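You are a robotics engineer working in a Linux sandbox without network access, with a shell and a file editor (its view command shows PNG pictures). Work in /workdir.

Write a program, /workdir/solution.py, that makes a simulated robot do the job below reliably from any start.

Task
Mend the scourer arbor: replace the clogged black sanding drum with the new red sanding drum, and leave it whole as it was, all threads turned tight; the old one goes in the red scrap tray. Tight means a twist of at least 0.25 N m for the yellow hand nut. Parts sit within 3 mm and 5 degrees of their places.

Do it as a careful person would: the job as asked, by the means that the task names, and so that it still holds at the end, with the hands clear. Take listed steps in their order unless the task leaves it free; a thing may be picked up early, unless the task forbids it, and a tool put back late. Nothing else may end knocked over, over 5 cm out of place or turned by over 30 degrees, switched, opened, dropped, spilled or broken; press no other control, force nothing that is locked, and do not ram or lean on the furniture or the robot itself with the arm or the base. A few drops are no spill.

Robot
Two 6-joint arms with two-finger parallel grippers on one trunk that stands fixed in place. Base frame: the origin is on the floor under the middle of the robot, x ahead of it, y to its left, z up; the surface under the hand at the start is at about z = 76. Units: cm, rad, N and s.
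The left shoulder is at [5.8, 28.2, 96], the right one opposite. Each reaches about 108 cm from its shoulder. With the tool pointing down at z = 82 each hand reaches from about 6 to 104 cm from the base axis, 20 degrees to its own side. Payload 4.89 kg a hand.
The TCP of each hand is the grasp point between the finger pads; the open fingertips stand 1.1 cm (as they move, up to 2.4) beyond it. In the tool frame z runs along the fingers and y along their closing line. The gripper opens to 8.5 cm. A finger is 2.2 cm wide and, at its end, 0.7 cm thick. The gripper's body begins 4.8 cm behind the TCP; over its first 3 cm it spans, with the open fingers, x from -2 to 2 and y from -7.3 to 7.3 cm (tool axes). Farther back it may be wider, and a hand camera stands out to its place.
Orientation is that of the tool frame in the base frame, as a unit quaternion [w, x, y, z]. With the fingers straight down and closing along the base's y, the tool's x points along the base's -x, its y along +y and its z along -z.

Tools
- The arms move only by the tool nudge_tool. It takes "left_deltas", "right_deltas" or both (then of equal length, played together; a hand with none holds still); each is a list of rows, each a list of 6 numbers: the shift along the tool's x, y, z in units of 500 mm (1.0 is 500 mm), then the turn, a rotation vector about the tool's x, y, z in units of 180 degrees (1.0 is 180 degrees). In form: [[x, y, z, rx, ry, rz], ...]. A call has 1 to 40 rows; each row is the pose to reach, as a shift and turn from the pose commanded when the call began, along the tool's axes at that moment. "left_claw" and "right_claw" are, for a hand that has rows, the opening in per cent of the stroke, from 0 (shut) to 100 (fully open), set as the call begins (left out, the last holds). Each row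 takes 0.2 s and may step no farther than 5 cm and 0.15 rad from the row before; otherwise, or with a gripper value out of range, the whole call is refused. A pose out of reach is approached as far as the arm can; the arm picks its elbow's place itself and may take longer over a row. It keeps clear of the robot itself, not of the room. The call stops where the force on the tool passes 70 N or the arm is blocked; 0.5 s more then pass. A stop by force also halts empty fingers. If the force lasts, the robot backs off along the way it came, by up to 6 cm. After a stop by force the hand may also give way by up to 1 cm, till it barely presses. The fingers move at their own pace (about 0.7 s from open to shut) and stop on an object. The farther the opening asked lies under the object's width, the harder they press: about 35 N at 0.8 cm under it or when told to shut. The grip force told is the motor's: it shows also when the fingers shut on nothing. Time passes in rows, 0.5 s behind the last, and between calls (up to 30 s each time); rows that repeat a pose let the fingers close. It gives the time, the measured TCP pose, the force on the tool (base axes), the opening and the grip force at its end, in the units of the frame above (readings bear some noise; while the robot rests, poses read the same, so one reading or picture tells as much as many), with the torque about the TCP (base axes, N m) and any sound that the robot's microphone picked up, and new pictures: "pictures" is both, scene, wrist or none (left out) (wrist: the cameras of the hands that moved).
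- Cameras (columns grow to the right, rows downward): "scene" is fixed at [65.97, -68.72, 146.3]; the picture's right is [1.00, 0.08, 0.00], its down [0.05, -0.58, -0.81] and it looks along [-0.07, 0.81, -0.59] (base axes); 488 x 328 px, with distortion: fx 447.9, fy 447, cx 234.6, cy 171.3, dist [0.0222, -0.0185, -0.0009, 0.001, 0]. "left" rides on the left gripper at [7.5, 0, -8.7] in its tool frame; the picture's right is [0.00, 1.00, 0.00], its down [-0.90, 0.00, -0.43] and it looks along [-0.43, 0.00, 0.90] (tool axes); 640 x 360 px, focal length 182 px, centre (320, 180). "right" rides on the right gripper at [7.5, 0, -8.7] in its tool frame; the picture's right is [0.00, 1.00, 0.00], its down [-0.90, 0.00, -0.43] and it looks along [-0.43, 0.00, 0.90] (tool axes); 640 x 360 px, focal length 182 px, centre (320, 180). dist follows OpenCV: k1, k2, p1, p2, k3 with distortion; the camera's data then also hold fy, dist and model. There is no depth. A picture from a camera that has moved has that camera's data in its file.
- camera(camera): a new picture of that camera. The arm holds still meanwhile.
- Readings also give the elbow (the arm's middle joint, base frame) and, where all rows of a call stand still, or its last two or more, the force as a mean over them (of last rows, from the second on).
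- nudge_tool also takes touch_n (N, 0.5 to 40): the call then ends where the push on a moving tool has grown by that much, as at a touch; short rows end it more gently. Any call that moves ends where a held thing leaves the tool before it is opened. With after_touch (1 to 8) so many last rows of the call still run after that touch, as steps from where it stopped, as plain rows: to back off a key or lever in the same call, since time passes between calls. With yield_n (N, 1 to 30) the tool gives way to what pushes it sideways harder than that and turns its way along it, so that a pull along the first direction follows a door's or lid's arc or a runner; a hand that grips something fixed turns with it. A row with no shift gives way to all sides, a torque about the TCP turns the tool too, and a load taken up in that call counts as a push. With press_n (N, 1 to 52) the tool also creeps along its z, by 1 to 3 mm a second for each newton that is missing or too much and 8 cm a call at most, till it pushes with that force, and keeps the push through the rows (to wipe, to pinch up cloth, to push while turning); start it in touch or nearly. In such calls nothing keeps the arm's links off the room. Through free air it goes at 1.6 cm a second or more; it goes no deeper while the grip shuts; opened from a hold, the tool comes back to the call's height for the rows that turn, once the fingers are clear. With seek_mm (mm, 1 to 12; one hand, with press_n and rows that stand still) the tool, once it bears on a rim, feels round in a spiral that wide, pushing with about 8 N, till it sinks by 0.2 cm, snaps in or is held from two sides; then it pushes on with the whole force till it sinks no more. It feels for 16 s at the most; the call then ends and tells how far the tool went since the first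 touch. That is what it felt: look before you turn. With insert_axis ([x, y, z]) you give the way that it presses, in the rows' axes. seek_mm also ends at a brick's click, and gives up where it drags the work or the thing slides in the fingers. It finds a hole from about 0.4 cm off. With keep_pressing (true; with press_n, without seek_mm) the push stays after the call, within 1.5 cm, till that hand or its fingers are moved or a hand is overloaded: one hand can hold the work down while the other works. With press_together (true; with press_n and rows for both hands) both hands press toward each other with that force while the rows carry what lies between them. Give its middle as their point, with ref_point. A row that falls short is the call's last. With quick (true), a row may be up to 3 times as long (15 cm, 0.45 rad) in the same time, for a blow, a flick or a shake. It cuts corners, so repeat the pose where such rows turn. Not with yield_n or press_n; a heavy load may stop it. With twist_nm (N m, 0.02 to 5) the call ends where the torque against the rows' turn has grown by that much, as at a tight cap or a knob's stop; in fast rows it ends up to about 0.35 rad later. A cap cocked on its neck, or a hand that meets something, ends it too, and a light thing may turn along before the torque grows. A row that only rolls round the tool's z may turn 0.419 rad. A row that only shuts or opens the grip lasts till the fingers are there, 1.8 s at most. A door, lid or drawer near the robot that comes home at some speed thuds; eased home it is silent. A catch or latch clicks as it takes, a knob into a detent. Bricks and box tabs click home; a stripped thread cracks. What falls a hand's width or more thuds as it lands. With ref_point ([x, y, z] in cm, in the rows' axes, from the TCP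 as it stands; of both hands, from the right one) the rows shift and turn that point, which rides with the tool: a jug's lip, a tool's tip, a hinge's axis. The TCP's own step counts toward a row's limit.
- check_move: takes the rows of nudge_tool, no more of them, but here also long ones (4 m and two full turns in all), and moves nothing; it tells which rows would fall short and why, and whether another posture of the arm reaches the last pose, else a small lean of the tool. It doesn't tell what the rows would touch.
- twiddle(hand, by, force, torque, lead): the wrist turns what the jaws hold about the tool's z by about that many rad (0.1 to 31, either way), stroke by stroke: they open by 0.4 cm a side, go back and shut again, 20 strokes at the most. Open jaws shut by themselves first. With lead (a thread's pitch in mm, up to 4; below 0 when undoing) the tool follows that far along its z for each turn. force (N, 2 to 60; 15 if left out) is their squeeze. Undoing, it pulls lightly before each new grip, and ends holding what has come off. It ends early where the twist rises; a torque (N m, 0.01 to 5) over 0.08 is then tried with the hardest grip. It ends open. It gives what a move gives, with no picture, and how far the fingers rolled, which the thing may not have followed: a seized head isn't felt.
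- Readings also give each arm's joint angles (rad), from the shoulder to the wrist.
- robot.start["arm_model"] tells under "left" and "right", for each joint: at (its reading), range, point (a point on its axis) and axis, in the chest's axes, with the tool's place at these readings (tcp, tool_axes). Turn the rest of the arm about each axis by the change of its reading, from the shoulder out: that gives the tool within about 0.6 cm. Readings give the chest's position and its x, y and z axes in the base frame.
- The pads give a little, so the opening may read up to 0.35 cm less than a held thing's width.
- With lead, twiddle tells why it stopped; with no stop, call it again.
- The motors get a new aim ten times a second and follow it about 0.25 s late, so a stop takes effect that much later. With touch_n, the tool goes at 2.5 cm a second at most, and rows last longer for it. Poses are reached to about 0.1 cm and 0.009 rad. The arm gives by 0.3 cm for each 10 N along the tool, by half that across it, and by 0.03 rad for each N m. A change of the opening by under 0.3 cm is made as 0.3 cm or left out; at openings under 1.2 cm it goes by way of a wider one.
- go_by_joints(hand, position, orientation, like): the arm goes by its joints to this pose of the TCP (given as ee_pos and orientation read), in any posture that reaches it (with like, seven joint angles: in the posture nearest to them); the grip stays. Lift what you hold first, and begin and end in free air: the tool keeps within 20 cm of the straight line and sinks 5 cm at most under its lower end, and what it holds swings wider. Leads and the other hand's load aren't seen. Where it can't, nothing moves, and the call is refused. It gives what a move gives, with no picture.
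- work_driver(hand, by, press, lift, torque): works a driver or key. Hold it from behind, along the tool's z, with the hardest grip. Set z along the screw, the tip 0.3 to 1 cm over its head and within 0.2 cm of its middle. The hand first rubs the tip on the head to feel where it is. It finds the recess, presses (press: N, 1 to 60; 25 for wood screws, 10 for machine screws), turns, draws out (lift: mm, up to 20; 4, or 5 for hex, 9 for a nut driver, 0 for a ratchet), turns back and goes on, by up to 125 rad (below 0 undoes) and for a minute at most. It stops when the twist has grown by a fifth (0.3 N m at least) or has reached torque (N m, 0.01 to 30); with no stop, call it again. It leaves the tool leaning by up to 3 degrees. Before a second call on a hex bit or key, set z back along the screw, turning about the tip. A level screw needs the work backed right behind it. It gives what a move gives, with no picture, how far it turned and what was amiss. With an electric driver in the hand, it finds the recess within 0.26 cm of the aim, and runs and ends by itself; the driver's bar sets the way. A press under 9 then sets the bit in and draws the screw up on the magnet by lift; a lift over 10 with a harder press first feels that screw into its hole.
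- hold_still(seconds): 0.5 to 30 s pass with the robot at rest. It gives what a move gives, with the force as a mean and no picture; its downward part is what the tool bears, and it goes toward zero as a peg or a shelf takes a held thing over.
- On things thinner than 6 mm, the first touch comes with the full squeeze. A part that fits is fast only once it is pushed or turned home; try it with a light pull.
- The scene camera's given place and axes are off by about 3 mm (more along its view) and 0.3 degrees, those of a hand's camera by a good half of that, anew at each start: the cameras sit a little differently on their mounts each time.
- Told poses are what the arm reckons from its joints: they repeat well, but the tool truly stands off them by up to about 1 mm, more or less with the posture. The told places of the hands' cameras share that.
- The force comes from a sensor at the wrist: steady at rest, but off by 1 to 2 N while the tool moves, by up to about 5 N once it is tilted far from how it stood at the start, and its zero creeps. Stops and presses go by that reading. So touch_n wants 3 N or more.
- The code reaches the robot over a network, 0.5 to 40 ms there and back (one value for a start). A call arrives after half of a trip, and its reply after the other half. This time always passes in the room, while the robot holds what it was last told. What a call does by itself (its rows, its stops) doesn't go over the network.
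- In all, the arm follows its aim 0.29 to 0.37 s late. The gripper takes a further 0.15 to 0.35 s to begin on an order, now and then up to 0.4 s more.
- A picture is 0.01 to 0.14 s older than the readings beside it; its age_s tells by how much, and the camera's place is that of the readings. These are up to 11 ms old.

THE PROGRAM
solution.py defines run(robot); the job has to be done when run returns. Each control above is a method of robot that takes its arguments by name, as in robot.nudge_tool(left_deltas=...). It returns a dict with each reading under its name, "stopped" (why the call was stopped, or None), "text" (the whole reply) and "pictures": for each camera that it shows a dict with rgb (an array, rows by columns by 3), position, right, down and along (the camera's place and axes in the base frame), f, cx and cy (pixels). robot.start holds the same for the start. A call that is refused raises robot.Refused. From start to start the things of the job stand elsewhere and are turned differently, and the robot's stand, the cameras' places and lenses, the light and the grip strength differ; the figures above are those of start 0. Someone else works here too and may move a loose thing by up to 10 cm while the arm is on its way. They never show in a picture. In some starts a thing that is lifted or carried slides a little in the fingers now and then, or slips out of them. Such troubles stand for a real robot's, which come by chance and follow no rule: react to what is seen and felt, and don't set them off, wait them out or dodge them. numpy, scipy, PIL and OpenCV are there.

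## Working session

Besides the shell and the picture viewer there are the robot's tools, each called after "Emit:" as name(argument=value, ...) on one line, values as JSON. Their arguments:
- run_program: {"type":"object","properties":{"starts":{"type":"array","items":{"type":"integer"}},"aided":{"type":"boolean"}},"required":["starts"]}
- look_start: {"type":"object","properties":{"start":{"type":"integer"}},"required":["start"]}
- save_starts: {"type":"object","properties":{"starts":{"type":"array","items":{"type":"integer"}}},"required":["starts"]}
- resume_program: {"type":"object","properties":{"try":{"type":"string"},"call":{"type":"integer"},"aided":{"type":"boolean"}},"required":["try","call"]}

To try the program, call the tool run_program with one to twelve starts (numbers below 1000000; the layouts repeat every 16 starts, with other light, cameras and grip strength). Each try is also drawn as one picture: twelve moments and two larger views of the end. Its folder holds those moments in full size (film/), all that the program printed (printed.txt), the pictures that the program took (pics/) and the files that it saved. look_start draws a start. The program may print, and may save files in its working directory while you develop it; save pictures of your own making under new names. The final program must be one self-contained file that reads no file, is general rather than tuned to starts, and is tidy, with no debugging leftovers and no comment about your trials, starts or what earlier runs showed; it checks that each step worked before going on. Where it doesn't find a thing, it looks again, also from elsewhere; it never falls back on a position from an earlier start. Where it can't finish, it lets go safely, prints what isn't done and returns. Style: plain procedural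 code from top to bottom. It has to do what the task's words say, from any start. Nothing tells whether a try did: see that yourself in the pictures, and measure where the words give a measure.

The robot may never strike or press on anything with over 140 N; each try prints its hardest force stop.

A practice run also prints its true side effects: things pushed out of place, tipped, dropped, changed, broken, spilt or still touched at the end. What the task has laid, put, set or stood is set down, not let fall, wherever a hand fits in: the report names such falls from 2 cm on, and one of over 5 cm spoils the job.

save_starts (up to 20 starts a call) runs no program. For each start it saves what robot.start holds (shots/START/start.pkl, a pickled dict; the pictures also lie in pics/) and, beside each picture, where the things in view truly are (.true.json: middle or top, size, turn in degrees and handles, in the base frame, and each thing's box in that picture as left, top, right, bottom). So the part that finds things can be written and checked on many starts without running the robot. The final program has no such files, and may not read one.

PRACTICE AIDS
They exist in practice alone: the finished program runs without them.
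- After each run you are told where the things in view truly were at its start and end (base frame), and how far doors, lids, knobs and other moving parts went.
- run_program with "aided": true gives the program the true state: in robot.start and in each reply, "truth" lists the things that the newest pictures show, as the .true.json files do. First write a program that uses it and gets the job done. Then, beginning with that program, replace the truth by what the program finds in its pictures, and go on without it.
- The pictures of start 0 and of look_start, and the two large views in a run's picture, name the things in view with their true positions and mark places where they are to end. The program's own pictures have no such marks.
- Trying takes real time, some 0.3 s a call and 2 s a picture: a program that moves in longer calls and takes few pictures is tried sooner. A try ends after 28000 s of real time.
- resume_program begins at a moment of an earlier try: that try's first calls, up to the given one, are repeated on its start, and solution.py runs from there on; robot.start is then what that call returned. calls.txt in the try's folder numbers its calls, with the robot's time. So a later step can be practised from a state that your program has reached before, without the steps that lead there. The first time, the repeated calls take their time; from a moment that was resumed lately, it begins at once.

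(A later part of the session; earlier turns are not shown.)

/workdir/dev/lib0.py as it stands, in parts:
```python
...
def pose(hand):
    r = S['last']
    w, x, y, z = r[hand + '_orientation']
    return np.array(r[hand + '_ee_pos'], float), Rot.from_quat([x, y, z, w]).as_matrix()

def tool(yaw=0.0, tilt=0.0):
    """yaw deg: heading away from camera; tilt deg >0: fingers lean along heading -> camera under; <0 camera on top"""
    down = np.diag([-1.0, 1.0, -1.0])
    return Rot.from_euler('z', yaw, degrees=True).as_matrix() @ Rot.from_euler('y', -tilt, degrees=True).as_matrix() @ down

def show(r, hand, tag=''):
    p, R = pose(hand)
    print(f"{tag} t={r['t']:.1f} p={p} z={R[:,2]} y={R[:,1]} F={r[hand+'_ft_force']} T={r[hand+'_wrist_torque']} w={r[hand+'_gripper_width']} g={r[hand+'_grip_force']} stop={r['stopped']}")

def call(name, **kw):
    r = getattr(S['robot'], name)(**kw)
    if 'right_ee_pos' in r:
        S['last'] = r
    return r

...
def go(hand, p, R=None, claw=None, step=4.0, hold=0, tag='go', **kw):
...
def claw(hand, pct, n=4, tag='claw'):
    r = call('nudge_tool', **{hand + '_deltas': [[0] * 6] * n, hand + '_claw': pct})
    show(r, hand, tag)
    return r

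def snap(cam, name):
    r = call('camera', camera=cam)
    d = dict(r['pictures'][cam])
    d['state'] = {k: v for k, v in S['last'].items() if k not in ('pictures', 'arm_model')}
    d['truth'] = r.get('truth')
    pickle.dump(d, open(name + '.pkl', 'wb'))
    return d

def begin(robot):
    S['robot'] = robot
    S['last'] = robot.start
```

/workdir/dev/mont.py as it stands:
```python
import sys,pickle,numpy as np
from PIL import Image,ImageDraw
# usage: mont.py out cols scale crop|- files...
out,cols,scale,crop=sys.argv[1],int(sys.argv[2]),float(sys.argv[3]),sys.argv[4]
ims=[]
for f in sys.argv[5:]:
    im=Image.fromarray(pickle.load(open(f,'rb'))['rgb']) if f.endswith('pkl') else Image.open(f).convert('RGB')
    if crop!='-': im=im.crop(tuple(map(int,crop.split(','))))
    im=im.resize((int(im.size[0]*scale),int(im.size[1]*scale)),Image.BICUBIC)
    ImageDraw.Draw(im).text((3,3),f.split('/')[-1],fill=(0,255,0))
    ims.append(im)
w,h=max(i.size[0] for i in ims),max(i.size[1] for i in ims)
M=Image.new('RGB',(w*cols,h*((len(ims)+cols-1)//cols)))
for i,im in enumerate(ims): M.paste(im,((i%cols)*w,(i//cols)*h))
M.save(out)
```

Emit:
run_program(starts=[0], aided=true)

```text
start 0: the program ran to its end; ended at 205 s after 29 calls; force stops 0; side effects: none; picture: runs/003_start0/film.png
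truly, at the start (base frame, cm): new red sanding drum middle [57.1, -12.9, 77.5], turned 39.0 degrees; arbor spacer middle [61.0, -1.0, 83.2], turned -90.0 degrees; blue sanding drum middle [61.0, -1.0, 85.0], turned -90.0 degrees; felt bob middle [61.0, -1.0, 88.4], turned -90.0 degrees; arbor flange middle [61.0, -1.0, 89.9], turned -90.0 degrees; yellow hand nut middle [61.0, -1.0, 91.3], turned -90.0 degrees; clogged black sanding drum middle [61.0, -1.0, 81.1], turned -90.0 degrees; red scrap tray top [51.0, 24.0, 76.4], turned -90.0 degrees; red scrap tray middle [51.0, 24.0, 77.5], turned -90.0 degrees; low carton front flap middle [81.2, -26.0, 81.9], turned to -60.0 degrees (shut 0.0, open 150.0); low carton left flap middle [91.5, -11.5, 91.4], turned to 110.0 degrees (shut 0.0, open 150.0)
truly, at the end (base frame, cm): new red sanding drum middle [57.1, -12.9, 77.5], turned 39.0 degrees; arbor spacer middle [61.0, -1.0, 83.2], turned -90.0 degrees; blue sanding drum middle [61.0, -1.0, 85.0], turned -90.0 degrees; felt bob middle [61.0, -1.0, 88.4], turned -90.0 degrees; arbor flange middle [61.0, -1.0, 89.9], turned -90.0 degrees; yellow hand nut middle [61.0, -1.0, 92.1], turned -92.0 degrees; clogged black sanding drum middle [61.0, -1.0, 81.1], turned -90.0 degrees; red scrap tray top [51.0, 24.0, 76.4], turned -90.0 degrees; low carton left flap middle [91.5, -11.5, 91.4], turned to 110.0 degrees (shut 0.0, open 150.0); red scrap tray middle [51.0, 24.0, 77.5], turned -90.0 degrees; low carton front flap middle [81.2, -26.0, 81.9], turned to -60.0 degrees (shut 0.0, open 150.0); arbor leaflet middle [92.9, 11.3, 89.3], turned -55.0 degrees; low carton middle [91.5, -26.0, 80.7], turned -90.0 degrees
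truly, parts that move: low carton front flap turns from 0 (shut) to 150 (open) degrees: -60 at the start, -60 to -60 on the way, -60 at the end; low carton left flap turns from 0 (shut) to 150 (open) degrees: 110 at the start, 110 to 110 on the way, 110 at the end
: [20.41, -39.49, 135.9]
chest position: [-0.03, 0.0, 96.0]
chest axes: [[1.0, 0.0, 0.0], [0.0, 1.0, 0.0], [0.0, 0.0, 1.0]]
go t=25.4 p=[ 48.91 -22.98  98.01] z=[ 0.002  0.002 -1.   ] y=[-0.     1.     0.002] F=[-0.3, -0.3, -0.5] T=[0.05, -0.03, -0.01] w=3.24 g=0.1 stop=None
go t=27.7 p=[60.97 -0.97 97.99] z=[ 0.    -0.002 -1.   ] y=[ 0.     1.    -0.002] F=[-0.3, -0.3, 0.0] T=[0.01, -0.03, -0.01] w=5.52 g=0.1 stop=None
go t=29.1 p=[61.04 -1.05 93.02] z=[-0.002 -0.002 -1.   ] y=[-0.     1.    -0.002] F=[0.0, 0.0, 0.0] T=[-0.03, 0.0, 0.0] w=5.52 g=0.0 stop=None
claw t=31.6 p=[61.06 -1.01 93.05] z=[ 0.  0. -1.] y=[0. 1. 0.] F=[-0.1, 2.4, 0.5] T=[0.07, -0.04, 0.02] w=3.8 g=34.6 stop=None
tw t=57.8 p=[61.01 -1.   93.24] z=[ 0.002  0.006 -1.   ] y=[-0.008 -1.    -0.006] F=[-0.4, 0.1, -0.3] T=[-0.01, -0.04, -0.01] w=5.56 g=0.1 stop=None
['t: 57.8', 'fingers rolled: -6.283', 'strokes: 3']
{'stopped': None, 't': 57.8, 'fingers rolled': -6.283, 'strokes': 3}
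[('yellow hand nut', [61.0, -1.0, 91.5], -90.0, 0)]
tw t=93.5 p=[60.97 -0.98 93.41] z=[-0.002 -0.008 -1.   ] y=[-0.01  -1.     0.008] F=[-0.2, -0.4, -0.2] T=[0.07, 0.0, -0.02] w=5.56 g=0.0 stop=None
['t: 93.5', 'fingers rolled: -6.283', 'strokes: 3']
{'stopped': None, 't': 93.5, 'fingers rolled': -6.283, 'strokes': 3}
[('yellow hand nut', [61.0, -1.0, 91.6], -90.0, 0)]
tw t=129.3 p=[61.02 -1.01 93.61] z=[ 0.002  0.004 -1.   ] y=[-0.014 -1.    -0.004] F=[-0.1, 0.2, 0.2] T=[-0.03, -0.01, -0.01] w=5.56 g=0.2 stop=None
['t: 129.3', 'fingers rolled: -6.283', 'strokes: 3']
{'stopped': None, 't': 129.3, 'fingers rolled': -6.283, 'strokes': 3}
[('yellow hand nut', [61.0, -1.0, 91.8], -91.0, 0)]
tw t=165.5 p=[60.99 -0.98 93.85] z=[-0.004 -0.002 -1.   ] y=[-0.024 -1.     0.002] F=[0.0, -0.2, -0.1] T=[0.02, 0.01, 0.0] w=5.6 g=0.0 stop=None
['t: 165.5', 'fingers rolled: -6.283', 'strokes: 3']
{'stopped': None, 't': 165.5, 'fingers rolled': -6.283, 'strokes': 3}
[('yellow hand nut', [61.0, -1.0, 91.9], -91.0, 0)]
tw t=202.2 p=[60.97 -0.99 94.08] z=[-0.002 -0.002 -1.   ] y=[-0.028 -1.     0.002] F=[0.8, 0.0, 0.2] T=[0.0, 0.11, -0.01] w=5.68 g=0.1 stop=None
['t: 202.2', 'fingers rolled: -6.283', 'strokes: 3']
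{'stopped': None, 't': 202.2, 'fingers rolled': -6.283, 'strokes': 3}
[('yellow hand nut', [61.0, -1.0, 92.1], -92.0, 0)]
go t=204.7 p=[60.99 -0.96 98.09] z=[-0.002 -0.002 -1.   ] y=[-0.028 -1.     0.002] F=[0.7, -0.4, -0.1] T=[0.07, 0.12, -0.02] w=5.68 g=0.1 stop=None
[('yellow hand nut', [61.0, -1.0, 92.1], -92.0, 0)]
```

```bash
cd /workdir; d=$(ls -d runs/* | tail -1); cut -c1-420 $d/printed.txt | head -70
```

```text
go t=2.1 p=[ 48.93 -23.02  83.99] z=[ 0.     0.002 -1.   ] y=[0.    1.    0.002] F=[0.3, -0.7, 0.2] T=[0.12, 0.04, 0.02] w=8.52 g=0.0 stop=None
go t=3.9 p=[ 49.04 -23.02  79.46] z=[ 0.002  0.002 -1.   ] y=[-0.     1.     0.002] F=[-0.1, 0.3, 0.3] T=[-0.01, -0.03, 0.02] w=8.52 g=0.1 stop=None
touch t=9.9 p=[ 48.97 -23.    77.08] z=[ 0.  0. -1.] y=[0. 1. 0.] F=[0.0, -0.1, 0.5] T=[0.01, -0.03, 0.02] w=8.52 g=0.2 stop=stopped in row 27 (right hand): the force on the tool changed by as much as was asked; the commanded pose now lies on the row's line, as far along as the tool got
still t=10.9 p=[ 48.97 -23.    77.08] z=[ 0.002  0.    -1.   ] y=[0. 1. 0.] F=[-0.1, -0.3, 0.2] T=[0.04, -0.01, 0.03] w=8.52 g=0.7 stop=None
go t=12.6 p=[ 49.02 -23.01  79.52] z=[-0.006 -0.01  -1.   ] y=[-0.    1.   -0.01] F=[-0.4, -0.4, -0.2] T=[0.06, -0.04, -0.03] w=5.64 g=0.0 stop=None
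touch t=16.6 p=[ 49.01 -22.99  77.98] z=[ 0.  0. -1.] y=[0. 1. 0.] F=[-0.2, 0.2, 0.7] T=[-0.02, 0.01, 0.0] w=5.64 g=0.0 stop=stopped in row 18 (right hand): the force on the tool changed by as much as was asked; the commanded pose now lies on the row's line, as far along as the tool got
still t=17.7 p=[ 49.02 -22.99  77.98] z=[ 0.002  0.002 -1.   ] y=[-0.     1.     0.002] F=[-0.1, 0.0, 0.3] T=[-0.01, 0.01, 0.0] w=5.64 g=0.1 stop=None
go t=19.3 p=[ 49.06 -22.98  79.48] z=[-0.004  0.    -1.   ] y=[0. 1. 0.] F=[-0.4, -0.1, -0.2] T=[0.0, -0.05, -0.02] w=3.24 g=0.0 stop=None
touch t=22.8 p=[ 49.   -22.98  78.33] z=[-0.004  0.    -1.   ] y=[0. 1. 0.] F=[0.2, 0.0, 0.2] T=[-0.02, 0.01, 0.02] w=3.24 g=0.1 stop=stopped in row 15 (right hand): the force on the tool changed by as much as was asked; the commanded pose now lies on the row's line, as far along as the tool got
still t=23.8 p=[ 49.   -22.98  78.33] z=[-0.004  0.    -1.   ] y=[0. 1. 0.] F=[-0.2, 0.0, -0.1] T=[-0.02, -0.01, 0.01] w=3.24 g=0.0 stop=None
t: 23.8
left_ee_pos: [48.51, 28.03, 112.34]
left_orientation: [-0.001, 0.0, 1.0, 0.0]
left_ft_force: [0.0, 0.0, 0.3]
left_mean force: [-0.05, -0.1, 0.16]
left_wrist_torque: [0.01, 0.0, 0.0]
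left_gripper_width: 8.52
left_grip_force: 0.0
left_joint angles: [0.014, -0.152, 0.0, 1.759, 1.607, 1.571, 0.012]
left_elbow: [-0.41, 41.4, 137.99]
right_ee_pos: [49.0, -22.98, 78.33]
right_orientation: [-0.002, 0.0, 1.0, 0.0]
right_ft_force: [-0.2, 0.0, -0.1]
right_mean force: [-0.11, -0.13, 0.03]
right_wrist_torque: [-0.02, -0.01, 0.01]
right_gripper_width: 3.24
right_grip_force: 0.0
right_joint angles: [0.127, 0.349, 0.0, 2.238, 2.583, 1.569, 0.127]
right_elbow: [20.41, -39.49, 135.9]
chest position: [-0.03, 0.0, 96.0]
chest axes: [[1.0, 0.0, 0.0], [0.0, 1.0, 0.0], [0.0, 0.0, 1.0]]
go t=25.4 p=[ 48.91 -22.98  98.01] z=[ 0.002  0.002 -1.   ] y=[-0.     1.     0.002] F=[-0.3, -0.3, -0.5] T=[0.05, -0.03, -0.01] w=3.24 g=0.1 stop=None
go t=27.7 p=[60.97 -0.97 97.99] z=[ 0.    -0.002 -1.   ] y=[ 0.     1.    -0.002] F=[-0.3, -0.3, 0.0] T=[0.01, -0.03, -0.01] w=5.52 g=0.1 stop=None
go t=29.1 p=[61.04 -1.05 93.02] z=[-0.002 -0.002 -1.   ] y=[-0.     1.    -0.002] F=[0.0, 0.0, 0.0] T=[-0.03, 0.0, 0.0] w=5.52 g=0.0 stop=None
claw t=31.6 p=[61.06 -1.01 93.05] z=[ 0.  0. -1.] y=[0. 1. 0.] F=[-0.1, 2.4, 0.5] T=[0.07, -0.04, 0.02] w=3.8 g=34.6 stop=None
tw t=57.8 p=[61.01 -1.   93.24] z=[ 0.002  0.006 -1.   ] y=[-0.008 -1.    -0.006] F=[-0.4, 0.1, -0.3] T=[-0.01, -0.04, -0.01] w=5.56 g=0.1 stop=None
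['t: 57.8', 'fingers rolled: -6.283', 'strokes: 3']
{'stopped': None, 't': 57.8, 'fingers rolled': -6.283, 'strokes': 3}
[('yellow hand nut', [61.0, -1.0, 91.5], -90.0, 0)]
tw t=93.5 p=[60.97 -0.98 93.41] z=[-0.002 -0.008 -1.   ] y=[-0.01  -1.     0.008] F=[-0.2, -0.4, -0.2] T=[0.07, 0.0, -0.02] w=5.56 g=0.0 stop=None
['t: 93.5', 'fingers rolled: -6.283', 'strokes: 3']
{'stopped': None, 't': 93.5, 'fingers rolled': -6.283, 'strokes': 3}
[('yellow hand nut', [61.0, -1.0, 91.6], -90.0, 0)]
tw t=129.3 p=[61.02 -1.01 93.61] z=[ 0.002  0.004 -1.   ] y=[-0.014 -1.    -0.004] F=[-0.1, 0.2, 0.2] T=[-0.03, -0.01, -0.01] w=5.56 g=0.2 stop=None
['t: 129.3', 'fingers rolled: -6.283', 'strokes: 3']
{'stopped': None, 't': 129.3, 'fingers rolled': -6.283, 'strokes': 3}
[('yellow hand nut', [61.0, -1.0, 91.8], -91.0, 0)]
tw t=165.5 p=[60.99 -0.98 93.85] z=[-0.004 -0.002 -1.   ] y=[-0.024 -1.     0.002] F=[0.0, -0.2, -0.1] T=[0.02, 0.01, 0.0] w=5.6 g=0.0 stop=None
['t: 165.5', 'fingers rolled: -6.283', 'strokes: 3']
{'stopped': None, 't': 165.5, 'fingers rolled': -6.283, 'strokes': 3}
[('yellow hand nut', [61.0, -1.0, 91.9], -91.0, 0)]
tw t=202.2 p=[60.97 -0.99 94.08] z=[-0.002 -0.002 -1.   ] y=[-0.028 -1.     0.002] F=[0.8, 0.0, 0.2] T=[0.0, 0.11, -0.01] w=5.68 g=0.1 stop=None
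['t: 202.2', 'fingers rolled: -6.283', 'strokes: 3']
{'stopped': None, 't': 202.2, 'fingers rolled': -6.283, 'strokes': 3}
[('yellow hand nut', [61.0, -1.0, 92.1], -92.0, 0)]
go t=204.7 p=[60.99 -0.96 98.09] z=[-0.002 -0.002 -1.   ] y=[-0.028 -1.     0.002] F=[0.7, -0.4, -0.1] T=[0.07, 0.12, -0.02] w=5.68 g=0.1 stop=None
[('yellow hand nut', [61.0, -1.0, 92.1], -92.0, 0)]
```

```bash
cd /workdir; cat > dev/t3.py <<'E'
def tr(r):
    print([(t['name'], t['centre'], t.get('yaw'), t.get('tilt')) for t in r['truth'] if 'nut' in t['name'] and 'centre' in t])
def tip(w):
    return 1.08 + np.sqrt(5.67**2 - (3.7 - (8.5 - w) / 2)**2) - 4.3
def run(robot):
    begin(robot)
    A = np.array([61.0, -1.0, 76.0])
    go('right', A + [0, 0, 22], tool(0, 0), claw=65)
    go('right', A + [0, 0, 17.1], tool(0, 0), hold=2)
    r = claw('right', 30, 6)
    for k in range(5):
        r = call('twiddle', hand='right', by=-31, lead=-1.5, force=30)
        show(r, 'right', 'tw')
        print([l for l in r['text'].split('\n') if not l.startswith(('left', 'chest', 'right_'))])
        d = snap('right', f'u{k}'); tr(d)
        if r['right_grip_force'] > 5: break
    go('right', pose('right')[0] + [0, 0, 3], step=0.5, touch_n=15)
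    d = snap('right', 'up'); tr(d)
    snap('scene', 'ups')
    go('right', A + [0, 0, 24], tool(90, 0))
    go('right', A + [0, 0, 24], tool(0, 0))
    snap('right', 'up2')
E
cat dev/lib0.py dev/t3.py > solution.py
```

```text
(no output)
```

Emit:
run_program(starts=[0], aided=true)

```text
start 0: the program ran to its end; ended at 214 s after 15 calls; force stops 0; side effects: arbor nut is still touched; picture: runs/004_start0/film.png
truly, at the start (base frame, cm): new red sanding drum middle [57.1, -12.9, 77.5], turned 39.0 degrees; arbor spacer middle [61.0, -1.0, 83.2], turned -90.0 degrees; blue sanding drum middle [61.0, -1.0, 85.0], turned -90.0 degrees; felt bob middle [61.0, -1.0, 88.4], turned -90.0 degrees; arbor flange middle [61.0, -1.0, 89.9], turned -90.0 degrees; yellow hand nut middle [61.0, -1.0, 91.3], turned -90.0 degrees; clogged black sanding drum middle [61.0, -1.0, 81.1], turned -90.0 degrees; red scrap tray top [51.0, 24.0, 76.4], turned -90.0 degrees; red scrap tray middle [51.0, 24.0, 77.5], turned -90.0 degrees; low carton front flap middle [81.2, -26.0, 81.9], turned to -60.0 degrees (shut 0.0, open 150.0); low carton left flap middle [91.5, -11.5, 91.4], turned to 110.0 degrees (shut 0.0, open 150.0)
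truly, at the end (base frame, cm): new red sanding drum middle [57.1, -12.9, 77.5], turned 39.0 degrees; arbor spacer middle [61.0, -1.0, 83.2], turned -90.0 degrees; blue sanding drum middle [61.0, -1.0, 85.0], turned -90.0 degrees; felt bob middle [61.0, -1.0, 88.4], turned -90.0 degrees; arbor flange middle [61.0, -1.0, 89.9], turned -90.0 degrees; yellow hand nut middle [60.9, -1.0, 97.8], turned -91.0 degrees; clogged black sanding drum middle [61.0, -1.0, 81.1], turned -90.0 degrees; red scrap tray top [51.0, 24.0, 76.4], turned -90.0 degrees; low carton left flap middle [91.5, -11.5, 91.4], turned to 110.0 degrees (shut 0.0, open 150.0); red scrap tray middle [51.0, 24.0, 77.5], turned -90.0 degrees; low carton front flap middle [81.2, -26.0, 81.9], turned to -60.0 degrees (shut 0.0, open 150.0); arbor leaflet middle [92.9, 11.3, 89.3], turned -55.0 degrees; low carton middle [91.5, -26.0, 80.7], turned -90.0 degrees
truly, parts that move: low carton front flap turns from 0 (shut) to 150 (open) degrees: -60 at the start, -60 to -60 on the way, -60 at the end; low carton left flap turns from 0 (shut) to 150 (open) degrees: 110 at the start, 110 to 110 on the way, 110 at the end
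go t=2.1 p=[60.97 -0.96 97.98] z=[ 0.  0. -1.] y=[0. 1. 0.] F=[-0.2, -0.4, 0.2] T=[0.05, -0.04, 0.0] w=5.52 g=0.0 stop=None
go t=3.5 p=[61.01 -1.1  93.09] z=[ 0.002  0.002 -1.   ] y=[-0.     1.     0.002] F=[-0.1, 0.2, 0.1] T=[-0.02, 0.02, 0.02] w=5.52 g=0.1 stop=None
claw t=6.0 p=[61.03 -1.01 93.12] z=[ 0.002  0.004 -1.   ] y=[-0.     1.     0.004] F=[0.4, 2.5, 0.1] T=[0.13, 0.02, 0.04] w=3.8 g=34.2 stop=None
tw t=75.2 p=[60.99 -1.01 93.66] z=[ 0.002  0.006 -1.   ] y=[-0.008 -1.    -0.006] F=[-0.3, 0.0, -0.2] T=[-0.03, -0.04, -0.02] w=5.6 g=0.1 stop=None
['t: 75.2', 'fingers rolled: -15.708', 'strokes: 6']
[('yellow hand nut', [61.0, -1.0, 91.7], 89.0, 0)]
tw t=142.6 p=[61.08 -1.   94.13] z=[ 0. -0. -1.] y=[-0.016 -1.     0.   ] F=[0.1, -0.1, 0.0] T=[0.0, 0.03, -0.01] w=5.68 g=0.1 stop=None
['t: 142.6', 'fingers rolled: -12.566', 'strokes: 5']
[('yellow hand nut', [61.0, -1.0, 92.0], 89.0, 0)]
tw t=205.7 p=[60.92 -1.02 95.04] z=[-0.008  0.004 -1.   ] y=[-0.012 -1.    -0.004] F=[0.5, 0.1, -0.8] T=[-0.01, 0.07, -0.01] w=3.8 g=34.3 stop=it has come off its thread and is still held
['t: 205.7', 'fingers rolled: -12.566', 'strokes: 5', 'stopped: it has come off its thread and is still held']
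[('yellow hand nut', [61.0, -1.0, 92.8], 88.0, 0)]
go t=207.8 p=[60.9  -1.02 98.02] z=[-0.008  0.004 -1.   ] y=[-0.012 -1.    -0.004] F=[0.4, -0.6, -0.8] T=[0.08, 0.05, -0.03] w=3.8 g=34.4 stop=None
[('yellow hand nut', [61.0, -1.0, 95.8], 88.0, 0)]
go t=210.9 p=[60.95 -1.02 99.95] z=[ 0.    -0.003 -1.   ] y=[-1.  0.  0.] F=[0.5, -0.6, -0.7] T=[0.08, 0.1, -0.02] w=3.8 g=34.6 stop=None
go t=214.2 p=[ 61.    -0.98 100.07] z=[-0.002 -0.    -1.   ] y=[-0.002  1.     0.   ] F=[0.7, -0.7, -0.3] T=[0.11, 0.11, 0.0] w=3.8 g=35.1 stop=None
```

```bash
cd /workdir; d=$(ls -d runs/* | tail -1); cat $d/calls.txt
```

```text
1 2.1 s nudge_tool
2 3.5 s nudge_tool
3 6.0 s nudge_tool
4 75.2 s twiddle
5 75.2 s camera
6 142.6 s twiddle
7 142.6 s camera
8 205.7 s twiddle
9 205.8 s camera
10 207.8 s nudge_tool
11 207.8 s camera
12 207.9 s camera
13 210.9 s nudge_tool
14 214.2 s nudge_tool
15 214.2 s camera
```

```bash
cd /workdir; d=runs/004_start0; python3 dev/mont.py pics/m.png 4 4 260,130,380,280 $d/{u1,u2,up,up2}.pkl
```

```text
(no output)
```

View /workdir/pics/m.png

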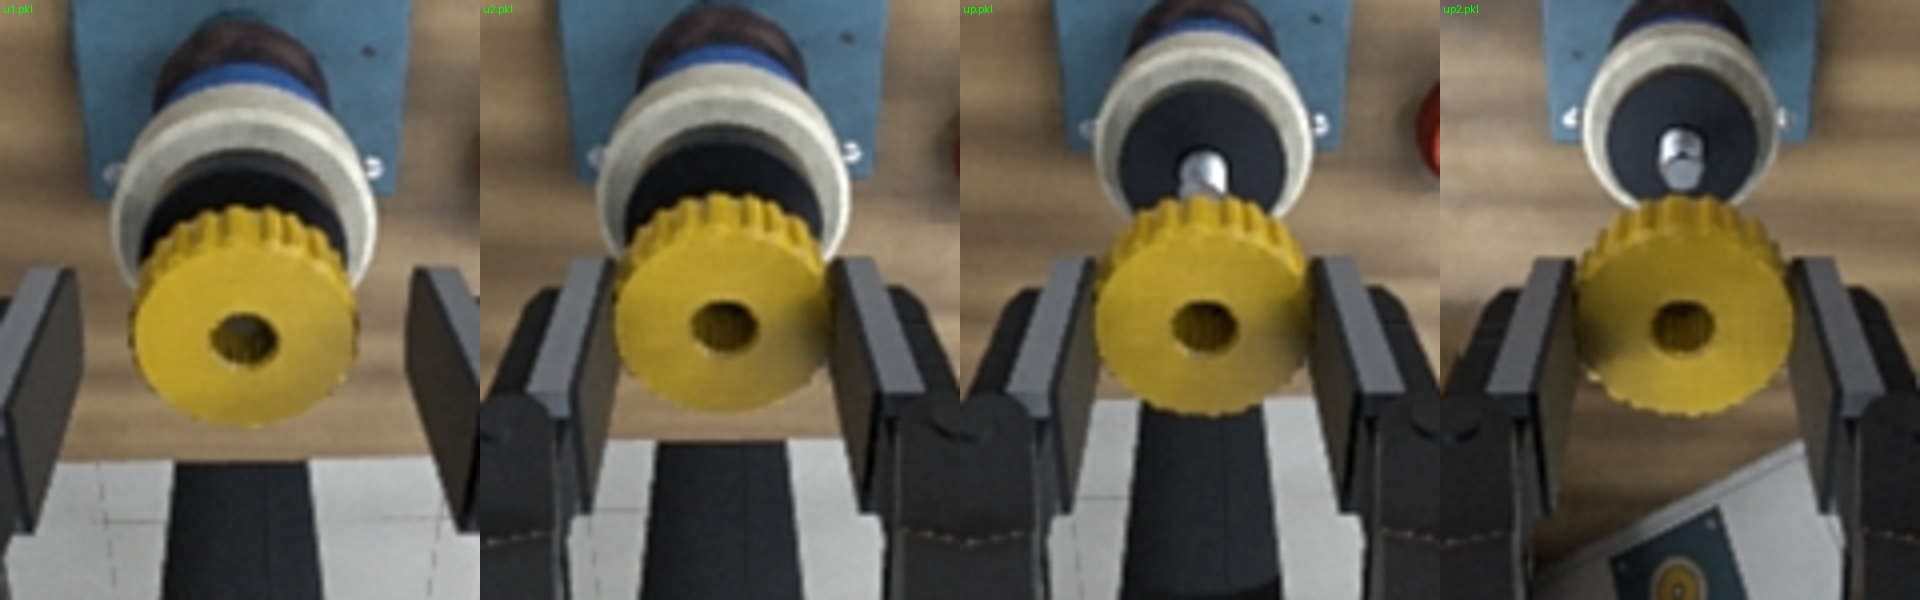

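```bash
cd /workdir; cat > dev/ortho.py <<'E'
import pickle,sys,json,numpy as np,cv2
def proj(c,P):
    Q=np.asarray(P,float)-c['position']
    z=Q@c['along']; x=Q@c['right']/z; y=Q@c['down']/z
    if 'dist' in c:
        k1,k2,p1,p2,k3=c['dist']; r2=x*x+y*y; s=1+k1*r2+k2*r2**2+k3*r2**3
        x,y=x*s+2*p1*x*y+p2*(r2+2*x*x), y*s+p1*(r2+2*y*y)+2*p2*x*y
    return np.stack([c['f']*x+c['cx'],c.get('fy',c['f'])*y+c['cy']],-1)
def ortho(c,A,z=76,s=8):
    X,Y=np.meshgrid(np.arange(45,-30,-1/s),np.arange(45,-50,-1/s),indexing='ij')
    P=np.stack([X+A[0],Y+A[1],0*X+z],-1); uv=(proj(c,P)-0.5).astype(np.float32)
    im=cv2.remap(c['rgb'],uv[...,0],uv[...,1],cv2.INTER_LINEAR)
    for g in range(-50,50,10):
        cv2.line(im,(0,int((45-g)*s)),(2000,int((45-g)*s)),(0,255,0),1); cv2.line(im,(int((45-g)*s),0),(int((45-g)*s),2000),(0,255,0),1)
        cv2.putText(im,str(g),(2,int((45-g)*s)-2),0,0.45,(255,255,0)); cv2.putText(im,str(g),(int((45-g)*s)+2,12),0,0.45,(255,255,0))
    return im
if __name__=='__main__':
    ims=[]
    for s,cam in ((0,'right'),(14,'scene'),(3,'left'),(1,'right')):
        d=pickle.load(open(f'shots/{s}/start.pkl','rb'))
        A=[t['centre'] for t in json.load(open(f'shots/{s}/pics/000_scene.true.json'))['things'] if 'nut' in t['name']][0]
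        ims.append(ortho(d['pictures'][cam],A))
    cv2.imwrite('pics/m.png',np.vstack([np.hstack(ims[:2]),np.hstack(ims[2:])])[...,::-1])
E
python3 dev/ortho.py; python3 - <<'E'
import json
for s in range(16):
    T={t['name']:t for t in json.load(open(f'/workdir/shots/{s}/pics/000_scene.true.json'))['things'] if 'centre' in t}
    a=T['yellow hand nut']['centre']; r=T['new red sanding drum']['centre']
    print(s,a[:2],[round(r[i]-a[i],1) for i in (0,1)],end=' | ')
E
```

```text
0 [61.0, -1.0] [-3.9, -11.9] | 1 [76.0, 4.0] [-11.4, -19.4] | 2 [66.0, -1.0] [6.1, -13.5] | 3 [56.0, -1.0] [5.6, -22.6] | 4 [71.0, 4.0] [0.3, -22.3] | 5 [76.0, -1.0] [4.0, -16.2] | 6 [61.0, -1.0] [-11.9, -14.0] | 7 [61.0, 4.0] [-13.2, -16.1] | 8 [66.0, 4.0] [-5.8, -9.8] | 9 [61.0, -1.0] [5.0, -16.2] | 10 [66.0, -1.0] [-5.2, -22.7] | 11 [56.0, -1.0] [-10.0, -22.6] | 12 [71.0, 4.0] [-5.2, -29.3] | 13 [56.0, -1.0] [6.7, -25.1] | 14 [46.0, -1.0] [-1.7, -16.0] | 15 [61.0, -1.0] [-11.0, -12.5] | 
```

View /workdir/pics/m.png

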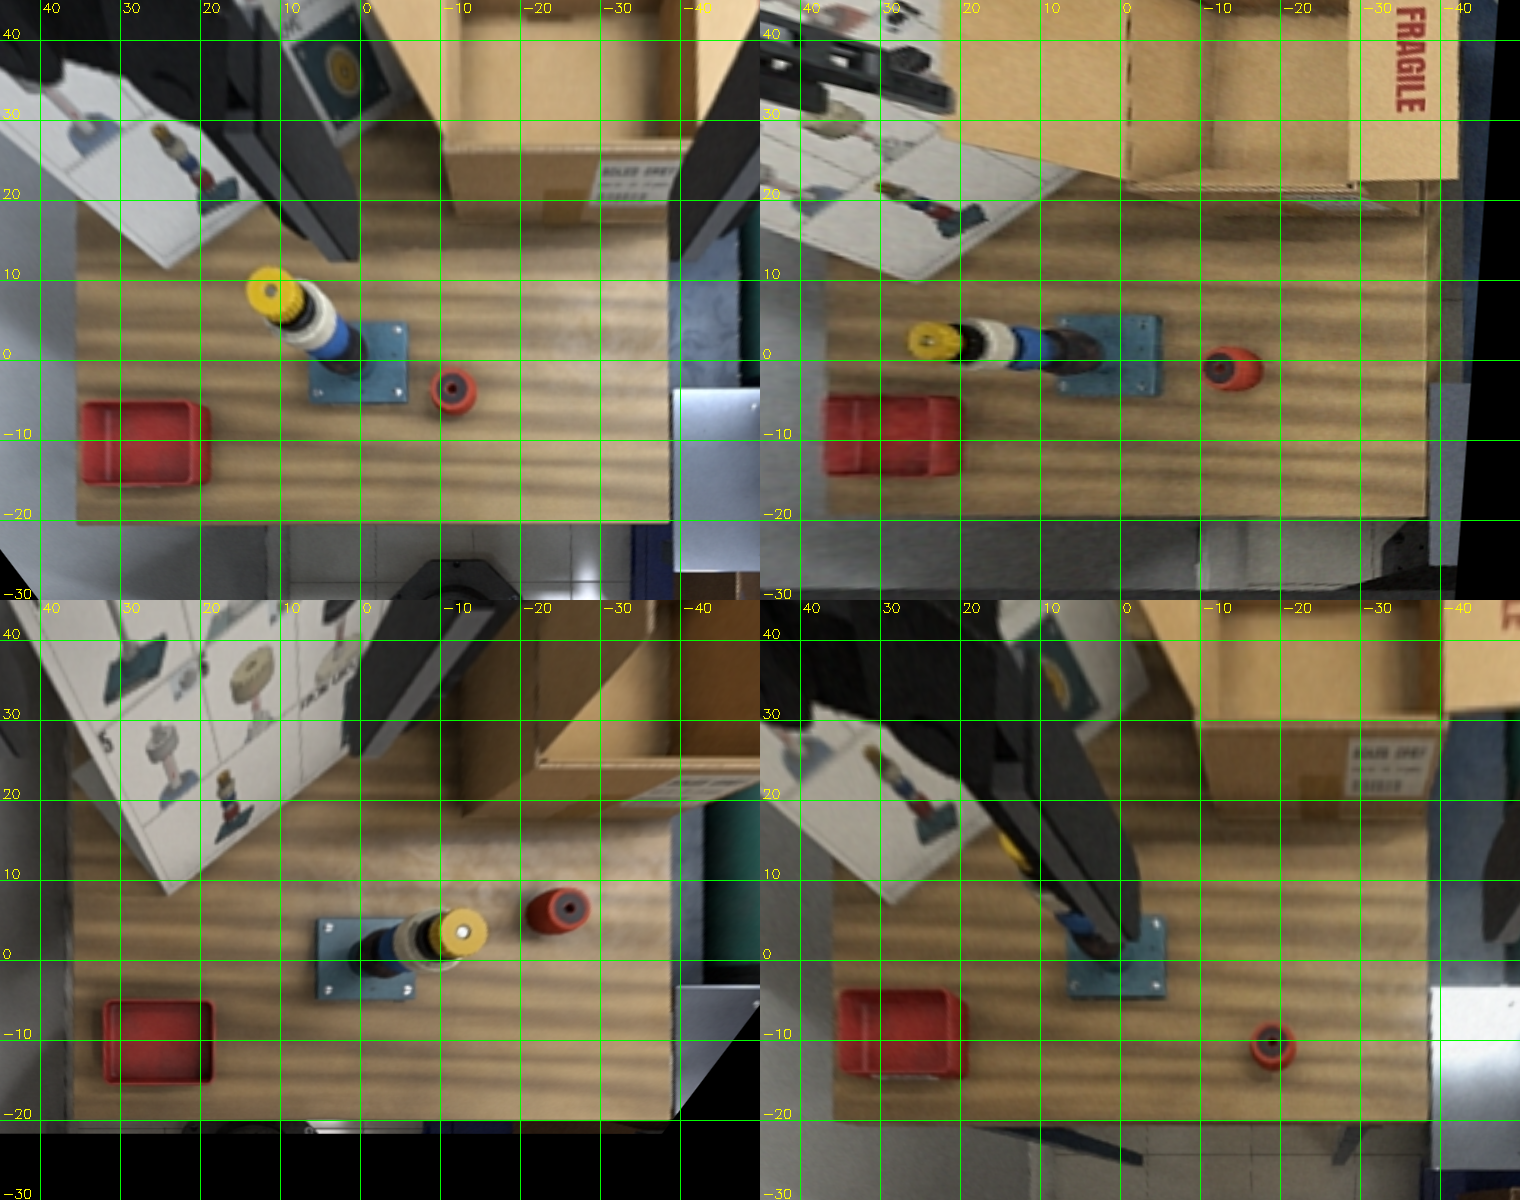

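```bash
cd /workdir; cat > dev/t4.py <<'E'
def tr(r, key=''):
    print('   ', [(t['name'][-12:], t['centre'], t.get('tilt')) for t in r['truth'] if key in t['name'] and 'size' in t and 'centre' in t and 'carton' not in t['name'] and 'tray' not in t['name'] and 'leaf' not in t['name']])
def tip(w):
    return 1.1 + np.sqrt(5.67**2 - (3.7 - (8.5 - w) / 2)**2) - 4.3
H = 'right'
def pct(w): return min(100, w / 8.5 * 100)
def put(A, xy, ztcp, R, w, name):
    p = pose(H)[0]
    go(H, [A[0] + xy[0], A[1] + xy[1], p[2]], R)
    go(H, [A[0] + xy[0], A[1] + xy[1], ztcp + 1], R)
    go(H, [A[0] + xy[0], A[1] + xy[1], ztcp - 1], R, step=0.15, touch_n=4, tag='down')
    snap(H, name + '_down')
    claw(H, pct(w + 2))
    snap(H, name + '_free')
    go(H, pose(H)[0] + [0, 0, 5], R)
    tr(snap(H, name + '_above'))
    go(H, [A[0] + xy[0], A[1] + xy[1], 98], R)
def run(robot):
    begin(robot)
    A = np.array([61.0, -1.0, 76.0])
    R = tool(0, 0)
    put(A, (-13, 13), 76 + 0.95 + 2.25, R, 3.8, 'nut')
    for name, w, z0, h, xy in (('flange', 4.2, 89.4, 1.0, (-13, 4)), ('felt', 5.6, 87.4, 2.0, (-13, -5)), ('sp2', 3.2, 86.2, 1.2, (-13, -14))):
        go(H, A + [0, 0, 22], R, claw=pct(w + 2))
        snap(H, name + '_pre')
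        z = z0 + 0.2 + tip(w)
        go(H, [A[0], A[1], z], R, hold=2)
        snap(H, name + '_at')
        claw(H, pct(w - 1.0))
        snap(H, name + '_grip')
        go(H, [A[0], A[1], 92.2 + 3 + z - z0], R, step=0.5, touch_n=15, tag='lift')
        tr(snap(H, name + '_up'))
        put(A, xy, z - z0 + 76, R, w, name)
    go(H, A + [0, -8, 22], tool(-90, 0), claw=100)
    go(H, A + [0, -8, 22], tool(-90, -60))
    snap(H, 'tilt0')
    go(H, A + [0, -8, 12], tool(-90, -60))
    snap(H, 'tilt1')
    go(H, A + [0, -7, 13], tool(-90, -85))
    snap(H, 'tilt2')
    go(H, A + [0, -8, 22], tool(-90, -60))
E
cat dev/lib0.py dev/t4.py > solution.py
```

```text
(no output)
```

Emit:
resume_program(try="004_start0", call=15, aided=true)

```text
start 0: the program ran to its end; ended at 287 s after 68 calls; force stops 0; side effects: none; picture: runs/005_start0/film.png
truly, at the start (base frame, cm): new red sanding drum middle [57.1, -12.9, 77.5], turned 39.0 degrees; arbor spacer middle [61.0, -1.0, 83.2], turned -90.0 degrees; blue sanding drum middle [61.0, -1.0, 85.0], turned -90.0 degrees; felt bob middle [61.0, -1.0, 88.4], turned -90.0 degrees; arbor flange middle [61.0, -1.0, 89.9], turned -90.0 degrees; yellow hand nut middle [61.0, -1.0, 91.3], turned -90.0 degrees; clogged black sanding drum middle [61.0, -1.0, 81.1], turned -90.0 degrees; red scrap tray top [51.0, 24.0, 76.4], turned -90.0 degrees; red scrap tray middle [51.0, 24.0, 77.5], turned -90.0 degrees; low carton front flap middle [81.2, -26.0, 81.9], turned to -60.0 degrees (shut 0.0, open 150.0); low carton left flap middle [91.5, -11.5, 91.4], turned to 110.0 degrees (shut 0.0, open 150.0)
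truly, at the end (base frame, cm): new red sanding drum middle [57.1, -12.9, 77.5], turned 39.0 degrees; blue sanding drum middle [61.0, -1.0, 85.0], turned -90.0 degrees; felt bob middle [61.0, -1.0, 88.4], turned -29.0 degrees; arbor flange middle [48.1, 3.0, 76.5], turned -90.0 degrees; yellow hand nut middle [47.9, 18.0, 76.9], turned -134.0 degrees; clogged black sanding drum middle [61.0, -1.0, 81.1], turned -90.0 degrees; red scrap tray top [51.4, 26.1, 76.4], turned -95.0 degrees; low carton front flap middle [81.2, -26.0, 81.9], turned to -60.0 degrees (shut 0.0, open 150.0); low carton left flap middle [91.5, -11.5, 91.4], turned to 110.0 degrees (shut 0.0, open 150.0); red scrap tray middle [51.4, 26.1, 77.5], turned -95.0 degrees; arbor leaflet middle [92.9, 11.3, 89.3], turned -55.0 degrees; low carton middle [91.5, -26.0, 80.7], turned -90.0 degrees
truly, parts that move: low carton front flap turns from 0 (shut) to 150 (open) degrees: -60 at the start, -60 to -60 on the way, -60 at the end; low carton left flap turns from 0 (shut) to 150 (open) degrees: 110 at the start, 110 to 110 on the way, 110 at the end
pose now lies on the row's line, as far along as the tool got
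    [('sanding drum', [57.1, -12.9, 77.5], 0), ('arbor spacer', [61.0, -1.0, 83.2], 0), ('sanding drum', [61.0, -1.0, 85.0], 0), ('felt bob', [61.0, -1.1, 88.5], 3), ('arbor flange', [48.1, 3.0, 76.5], 0), ('low hand nut', [47.9, 18.0, 76.9], 0), ('sanding drum', [61.0, -1.0, 81.1], 0)]
go t=268.4 p=[54.51 -7.84 91.12] z=[ 0.004 -0.016 -1.   ] y=[ 0.002  1.    -0.016] F=[0.4, 0.1, -0.1] T=[-0.02, 0.09, 0.01] w=2.16 g=0.0 stop=stopped in row 3 (right hand): the held thing left the tool; the commanded pose is now the measured one
go t=269.8 p=[ 47.99 -15.02  79.58] z=[ 0.002  0.004 -1.   ] y=[0.002 1.    0.004] F=[0.7, 0.0, -0.1] T=[0.0, 0.13, 0.01] w=2.16 g=0.1 stop=None
down t=272.4 p=[ 47.97 -15.    78.39] z=[ 0.     0.002 -1.   ] y=[0.002 1.    0.002] F=[0.1, -0.2, 0.4] T=[0.02, 0.03, 0.02] w=2.16 g=0.1 stop=stopped in row 10 (right hand): the force on the tool changed by as much as was asked; the commanded pose now lies on the row's line, as far along as the tool got
claw t=274.2 p=[ 47.97 -15.    78.39] z=[ 0.     0.002 -1.   ] y=[0.002 1.    0.002] F=[-0.1, -0.2, 0.1] T=[0.02, 0.0, 0.02] w=5.24 g=0.1 stop=None
go t=275.3 p=[ 47.95 -15.    83.37] z=[ 0.     0.002 -1.   ] y=[0.002 1.    0.002] F=[0.2, 0.0, -0.4] T=[0.01, 0.04, 0.0] w=5.24 g=0.0 stop=None
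    [('sanding drum', [57.1, -12.9, 77.5], 0), ('arbor spacer', [61.0, -1.0, 83.2], 0), ('sanding drum', [61.0, -1.0, 85.0], 0), ('felt bob', [61.0, -1.0, 88.4], 0), ('arbor flange', [48.1, 3.0, 76.5], 0), ('low hand nut', [47.9, 18.0, 76.9], 0), ('sanding drum', [61.0, -1.0, 81.1], 0)]
go t=276.8 p=[ 48.04 -14.95  98.02] z=[ 0.002 -0.008 -1.   ] y=[-0.006  1.    -0.008] F=[0.2, -0.3, -0.5] T=[0.03, 0.07, 0.0] w=5.24 g=0.1 stop=None
go t=280.1 p=[61.04 -8.97 98.01] z=[-0.003  0.    -1.   ] y=[ 1.    -0.003 -0.003] F=[0.7, -0.2, -0.5] T=[0.03, 0.09, 0.01] w=8.52 g=0.1 stop=None
go t=282.5 p=[60.98 -9.01 98.04] z=[ 0.001  0.868 -0.497] y=[1.    0.001 0.002] F=[2.0, 0.3, -0.6] T=[0.02, 0.16, 0.23] w=8.52 g=0.1 stop=None
go t=283.8 p=[60.96 -8.97 87.91] z=[-0.001  0.868 -0.496] y=[1.    0.001 0.001] F=[2.6, 0.5, 0.1] T=[-0.11, 0.2, 0.33] w=8.52 g=0.1 stop=None
go t=285.3 p=[61.01 -8.01 89.01] z=[ 0.002  0.996 -0.094] y=[ 1.    -0.002 -0.006] F=[2.0, 0.6, -1.2] T=[0.13, 0.05, 0.28] w=8.52 g=0.0 stop=None
go t=286.8 p=[60.97 -9.04 98.  ] z=[ 0.002  0.868 -0.497] y=[ 1.    -0.002  0.001] F=[2.3, 0.2, -0.6] T=[0.02, 0.2, 0.26] w=8.52 g=0.1 stop=None
```

```bash
cd /workdir; d=$(ls -d runs/* | tail -1); echo $d; tail -3 $d/calls.txt; grep -v '^go' $d/printed.txt | cut -c1-330; python3 dev/mont.py pics/m.png 6 2.5 256,100,384,280 $d/{flange,felt,sp2}_{pre,at,grip,up,down,above}.pkl
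```

```text
runs/005_start0
81 285.3 s nudge_tool
82 285.3 s camera
83 286.8 s nudge_tool
down t=221.1 p=[48.01 11.98 78.41] z=[ 0.004  0.002 -1.   ] y=[0.004 1.    0.002] F=[0.8, -0.3, 0.6] T=[0.03, 0.13, 0.01] w=0.0 g=26.7 stop=stopped in row 14 (right hand): the force on the tool changed by as much as was asked; the commanded pose now lies on the row's line, as far along as the tool got
claw t=223.3 p=[48.01 11.97 78.43] z=[ 0.004  0.002 -1.   ] y=[0.004 1.    0.002] F=[0.6, -0.5, 0.3] T=[0.06, 0.08, -0.01] w=5.8 g=0.0 stop=None
    [('sanding drum', [57.1, -12.9, 77.5], 0), ('arbor spacer', [61.0, -1.0, 83.2], 0), ('sanding drum', [61.0, -1.0, 85.0], 0), ('felt bob', [61.0, -1.0, 88.4], 0), ('arbor flange', [61.0, -1.0, 89.9], 0), ('low hand nut', [47.9, 18.0, 76.9], 0), ('sanding drum', [61.0, -1.0, 81.1], 0)]
claw t=230.9 p=[60.99 -0.95 91.81] z=[-0.     0.004 -1.   ] y=[-0.008  1.     0.004] F=[0.4, -1.1, 0.2] T=[0.01, 0.03, 0.01] w=4.2 g=31.8 stop=None
lift t=234.0 p=[61.06 -1.01 97.69] z=[ 0.002 -0.004 -1.   ] y=[ 0.002  1.    -0.004] F=[0.3, -0.7, -1.4] T=[0.12, 0.04, 0.0] w=4.2 g=31.5 stop=None
    [('sanding drum', [57.1, -12.9, 77.5], 0), ('arbor spacer', [61.0, -1.0, 83.2], 0), ('sanding drum', [61.0, -1.0, 85.0], 0), ('felt bob', [61.0, -1.0, 88.4], 0), ('arbor flange', [61.1, -1.0, 95.8], 1), ('low hand nut', [47.9, 18.0, 76.9], 0), ('sanding drum', [61.0, -1.0, 81.1], 0)]
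down t=239.5 p=[48.08  3.02 78.45] z=[ 0.002 -0.    -1.   ] y=[0.002 1.    0.   ] F=[0.7, -0.3, 0.6] T=[0.06, 0.11, 0.01] w=4.2 g=31.2 stop=stopped in row 9 (right hand): the force on the tool changed by as much as was asked; the commanded pose now lies on the row's line, as far along as the tool got
claw t=241.4 p=[48.08  3.02 78.45] z=[ 0.002 -0.    -1.   ] y=[0.002 1.    0.   ] F=[0.7, -0.4, 0.5] T=[0.06, 0.11, 0.03] w=6.24 g=0.1 stop=None
    [('sanding drum', [57.1, -12.9, 77.5], 0), ('arbor spacer', [61.0, -1.0, 83.2], 0), ('sanding drum', [61.0, -1.0, 85.0], 0), ('felt bob', [61.0, -1.0, 88.4], 0), ('arbor flange', [48.1, 3.0, 76.5], 0), ('low hand nut', [47.9, 18.0, 76.9], 0), ('sanding drum', [61.0, -1.0, 81.1], 0)]
claw t=249.2 p=[60.94 -1.   89.66] z=[ 0.002 -0.002 -1.   ] y=[-0.006  1.    -0.002] F=[1.3, 1.9, 1.1] T=[-0.11, 0.08, 0.05] w=5.16 g=19.8 stop=None
lift t=250.4 p=[60.91 -1.01 89.73] z=[ 0.002 -0.002 -1.   ] y=[-0.006  1.    -0.002] F=[0.3, -1.5, 0.7] T=[0.68, 0.15, -0.02] w=5.16 g=19.4 stop=stopped in row 3 (right hand): the force on the tool changed by as much as was asked; the commanded pose now lies on the row's line, as far along as the tool got
    [('sanding drum', [57.1, -12.9, 77.5], 0), ('arbor spacer', [61.0, -1.0, 83.2], 0), ('sanding drum', [61.0, -1.0, 85.0], 0), ('felt bob', [61.0, -1.0, 88.5], 0), ('arbor flange', [48.1, 3.0, 76.5], 0), ('low hand nut', [47.9, 18.0, 76.9], 0), ('sanding drum', [61.0, -1.0, 81.1], 0)]
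down t=255.3 p=[48.03 -6.04 78.15] z=[ 0.002  0.002 -1.   ] y=[0.002 1.    0.002] F=[0.3, -0.1, 0.4] T=[0.03, 0.07, -0.01] w=4.56 g=0.0 stop=stopped in row 10 (right hand): the force on the tool changed by as much as was asked; the commanded pose now lies on the row's line, as far along as the tool got
claw t=257.2 p=[48.03 -6.04 78.16] z=[ 0.002  0.002 -1.   ] y=[0.002 1.    0.002] F=[0.3, -0.2, -0.1] T=[0.04, 0.05, -0.01] w=7.56 g=0.1 stop=None
    [('sanding drum', [57.1, -12.9, 77.5], 0), ('arbor spacer', [61.0, -1.0, 83.2], 0), ('sanding drum', [61.0, -1.0, 85.0], 0), ('felt bob', [61.0, -1.0, 88.4], 0), ('arbor flange', [48.1, 3.0, 76.5], 0), ('low hand nut', [47.9, 18.0, 76.9], 0), ('sanding drum', [61.0, -1.0, 81.1], 0)]
claw t=265.1 p=[61.03 -1.08 90.79] z=[ 0.01  0.02 -1.  ] y=[-0.002  1.     0.02 ] F=[-6.6, -7.5, 43.5] T=[0.67, 0.35, 0.0] w=5.2 g=33.7 stop=None
lift t=267.2 p=[61.05 -1.04 91.03] z=[-0.01  0.01 -1.  ] y=[0.   1.   0.01] F=[-0.1, -1.5, -0.9] T=[0.53, 0.26, -0.01] w=4.92 g=31.5 stop=stopped in row 8 (right hand): the force on the tool changed by as much as was asked; the commanded pose now lies on the row's line, as far along as the tool got
    [('sanding drum', [57.1, -12.9, 77.5], 0), ('arbor spacer', [61.0, -1.0, 83.2], 0), ('sanding drum', [61.0, -1.0, 85.0], 0), ('felt bob', [61.0, -1.1, 88.5], 3), ('arbor flange', [48.1, 3.0, 76.5], 0), ('low hand nut', [47.9, 18.0, 76.9], 0), ('sanding drum', [61.0, -1.0, 81.1], 0)]
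down t=272.4 p=[ 47.97 -15.    78.39] z=[ 0.     0.002 -1.   ] y=[0.002 1.    0.002] F=[0.1, -0.2, 0.4] T=[0.02, 0.03, 0.02] w=2.16 g=0.1 stop=stopped in row 10 (right hand): the force on the tool changed by as much as was asked; the commanded pose now lies on the row's line, as far along as the tool got
claw t=274.2 p=[ 47.97 -15.    78.39] z=[ 0.     0.002 -1.   ] y=[0.002 1.    0.002] F=[-0.1, -0.2, 0.1] T=[0.02, 0.0, 0.02] w=5.24 g=0.1 stop=None
    [('sanding drum', [57.1, -12.9, 77.5], 0), ('arbor spacer', [61.0, -1.0, 83.2], 0), ('sanding drum', [61.0, -1.0, 85.0], 0), ('felt bob', [61.0, -1.0, 88.4], 0), ('arbor flange', [48.1, 3.0, 76.5], 0), ('low hand nut', [47.9, 18.0, 76.9], 0), ('sanding drum', [61.0, -1.0, 81.1], 0)]
```

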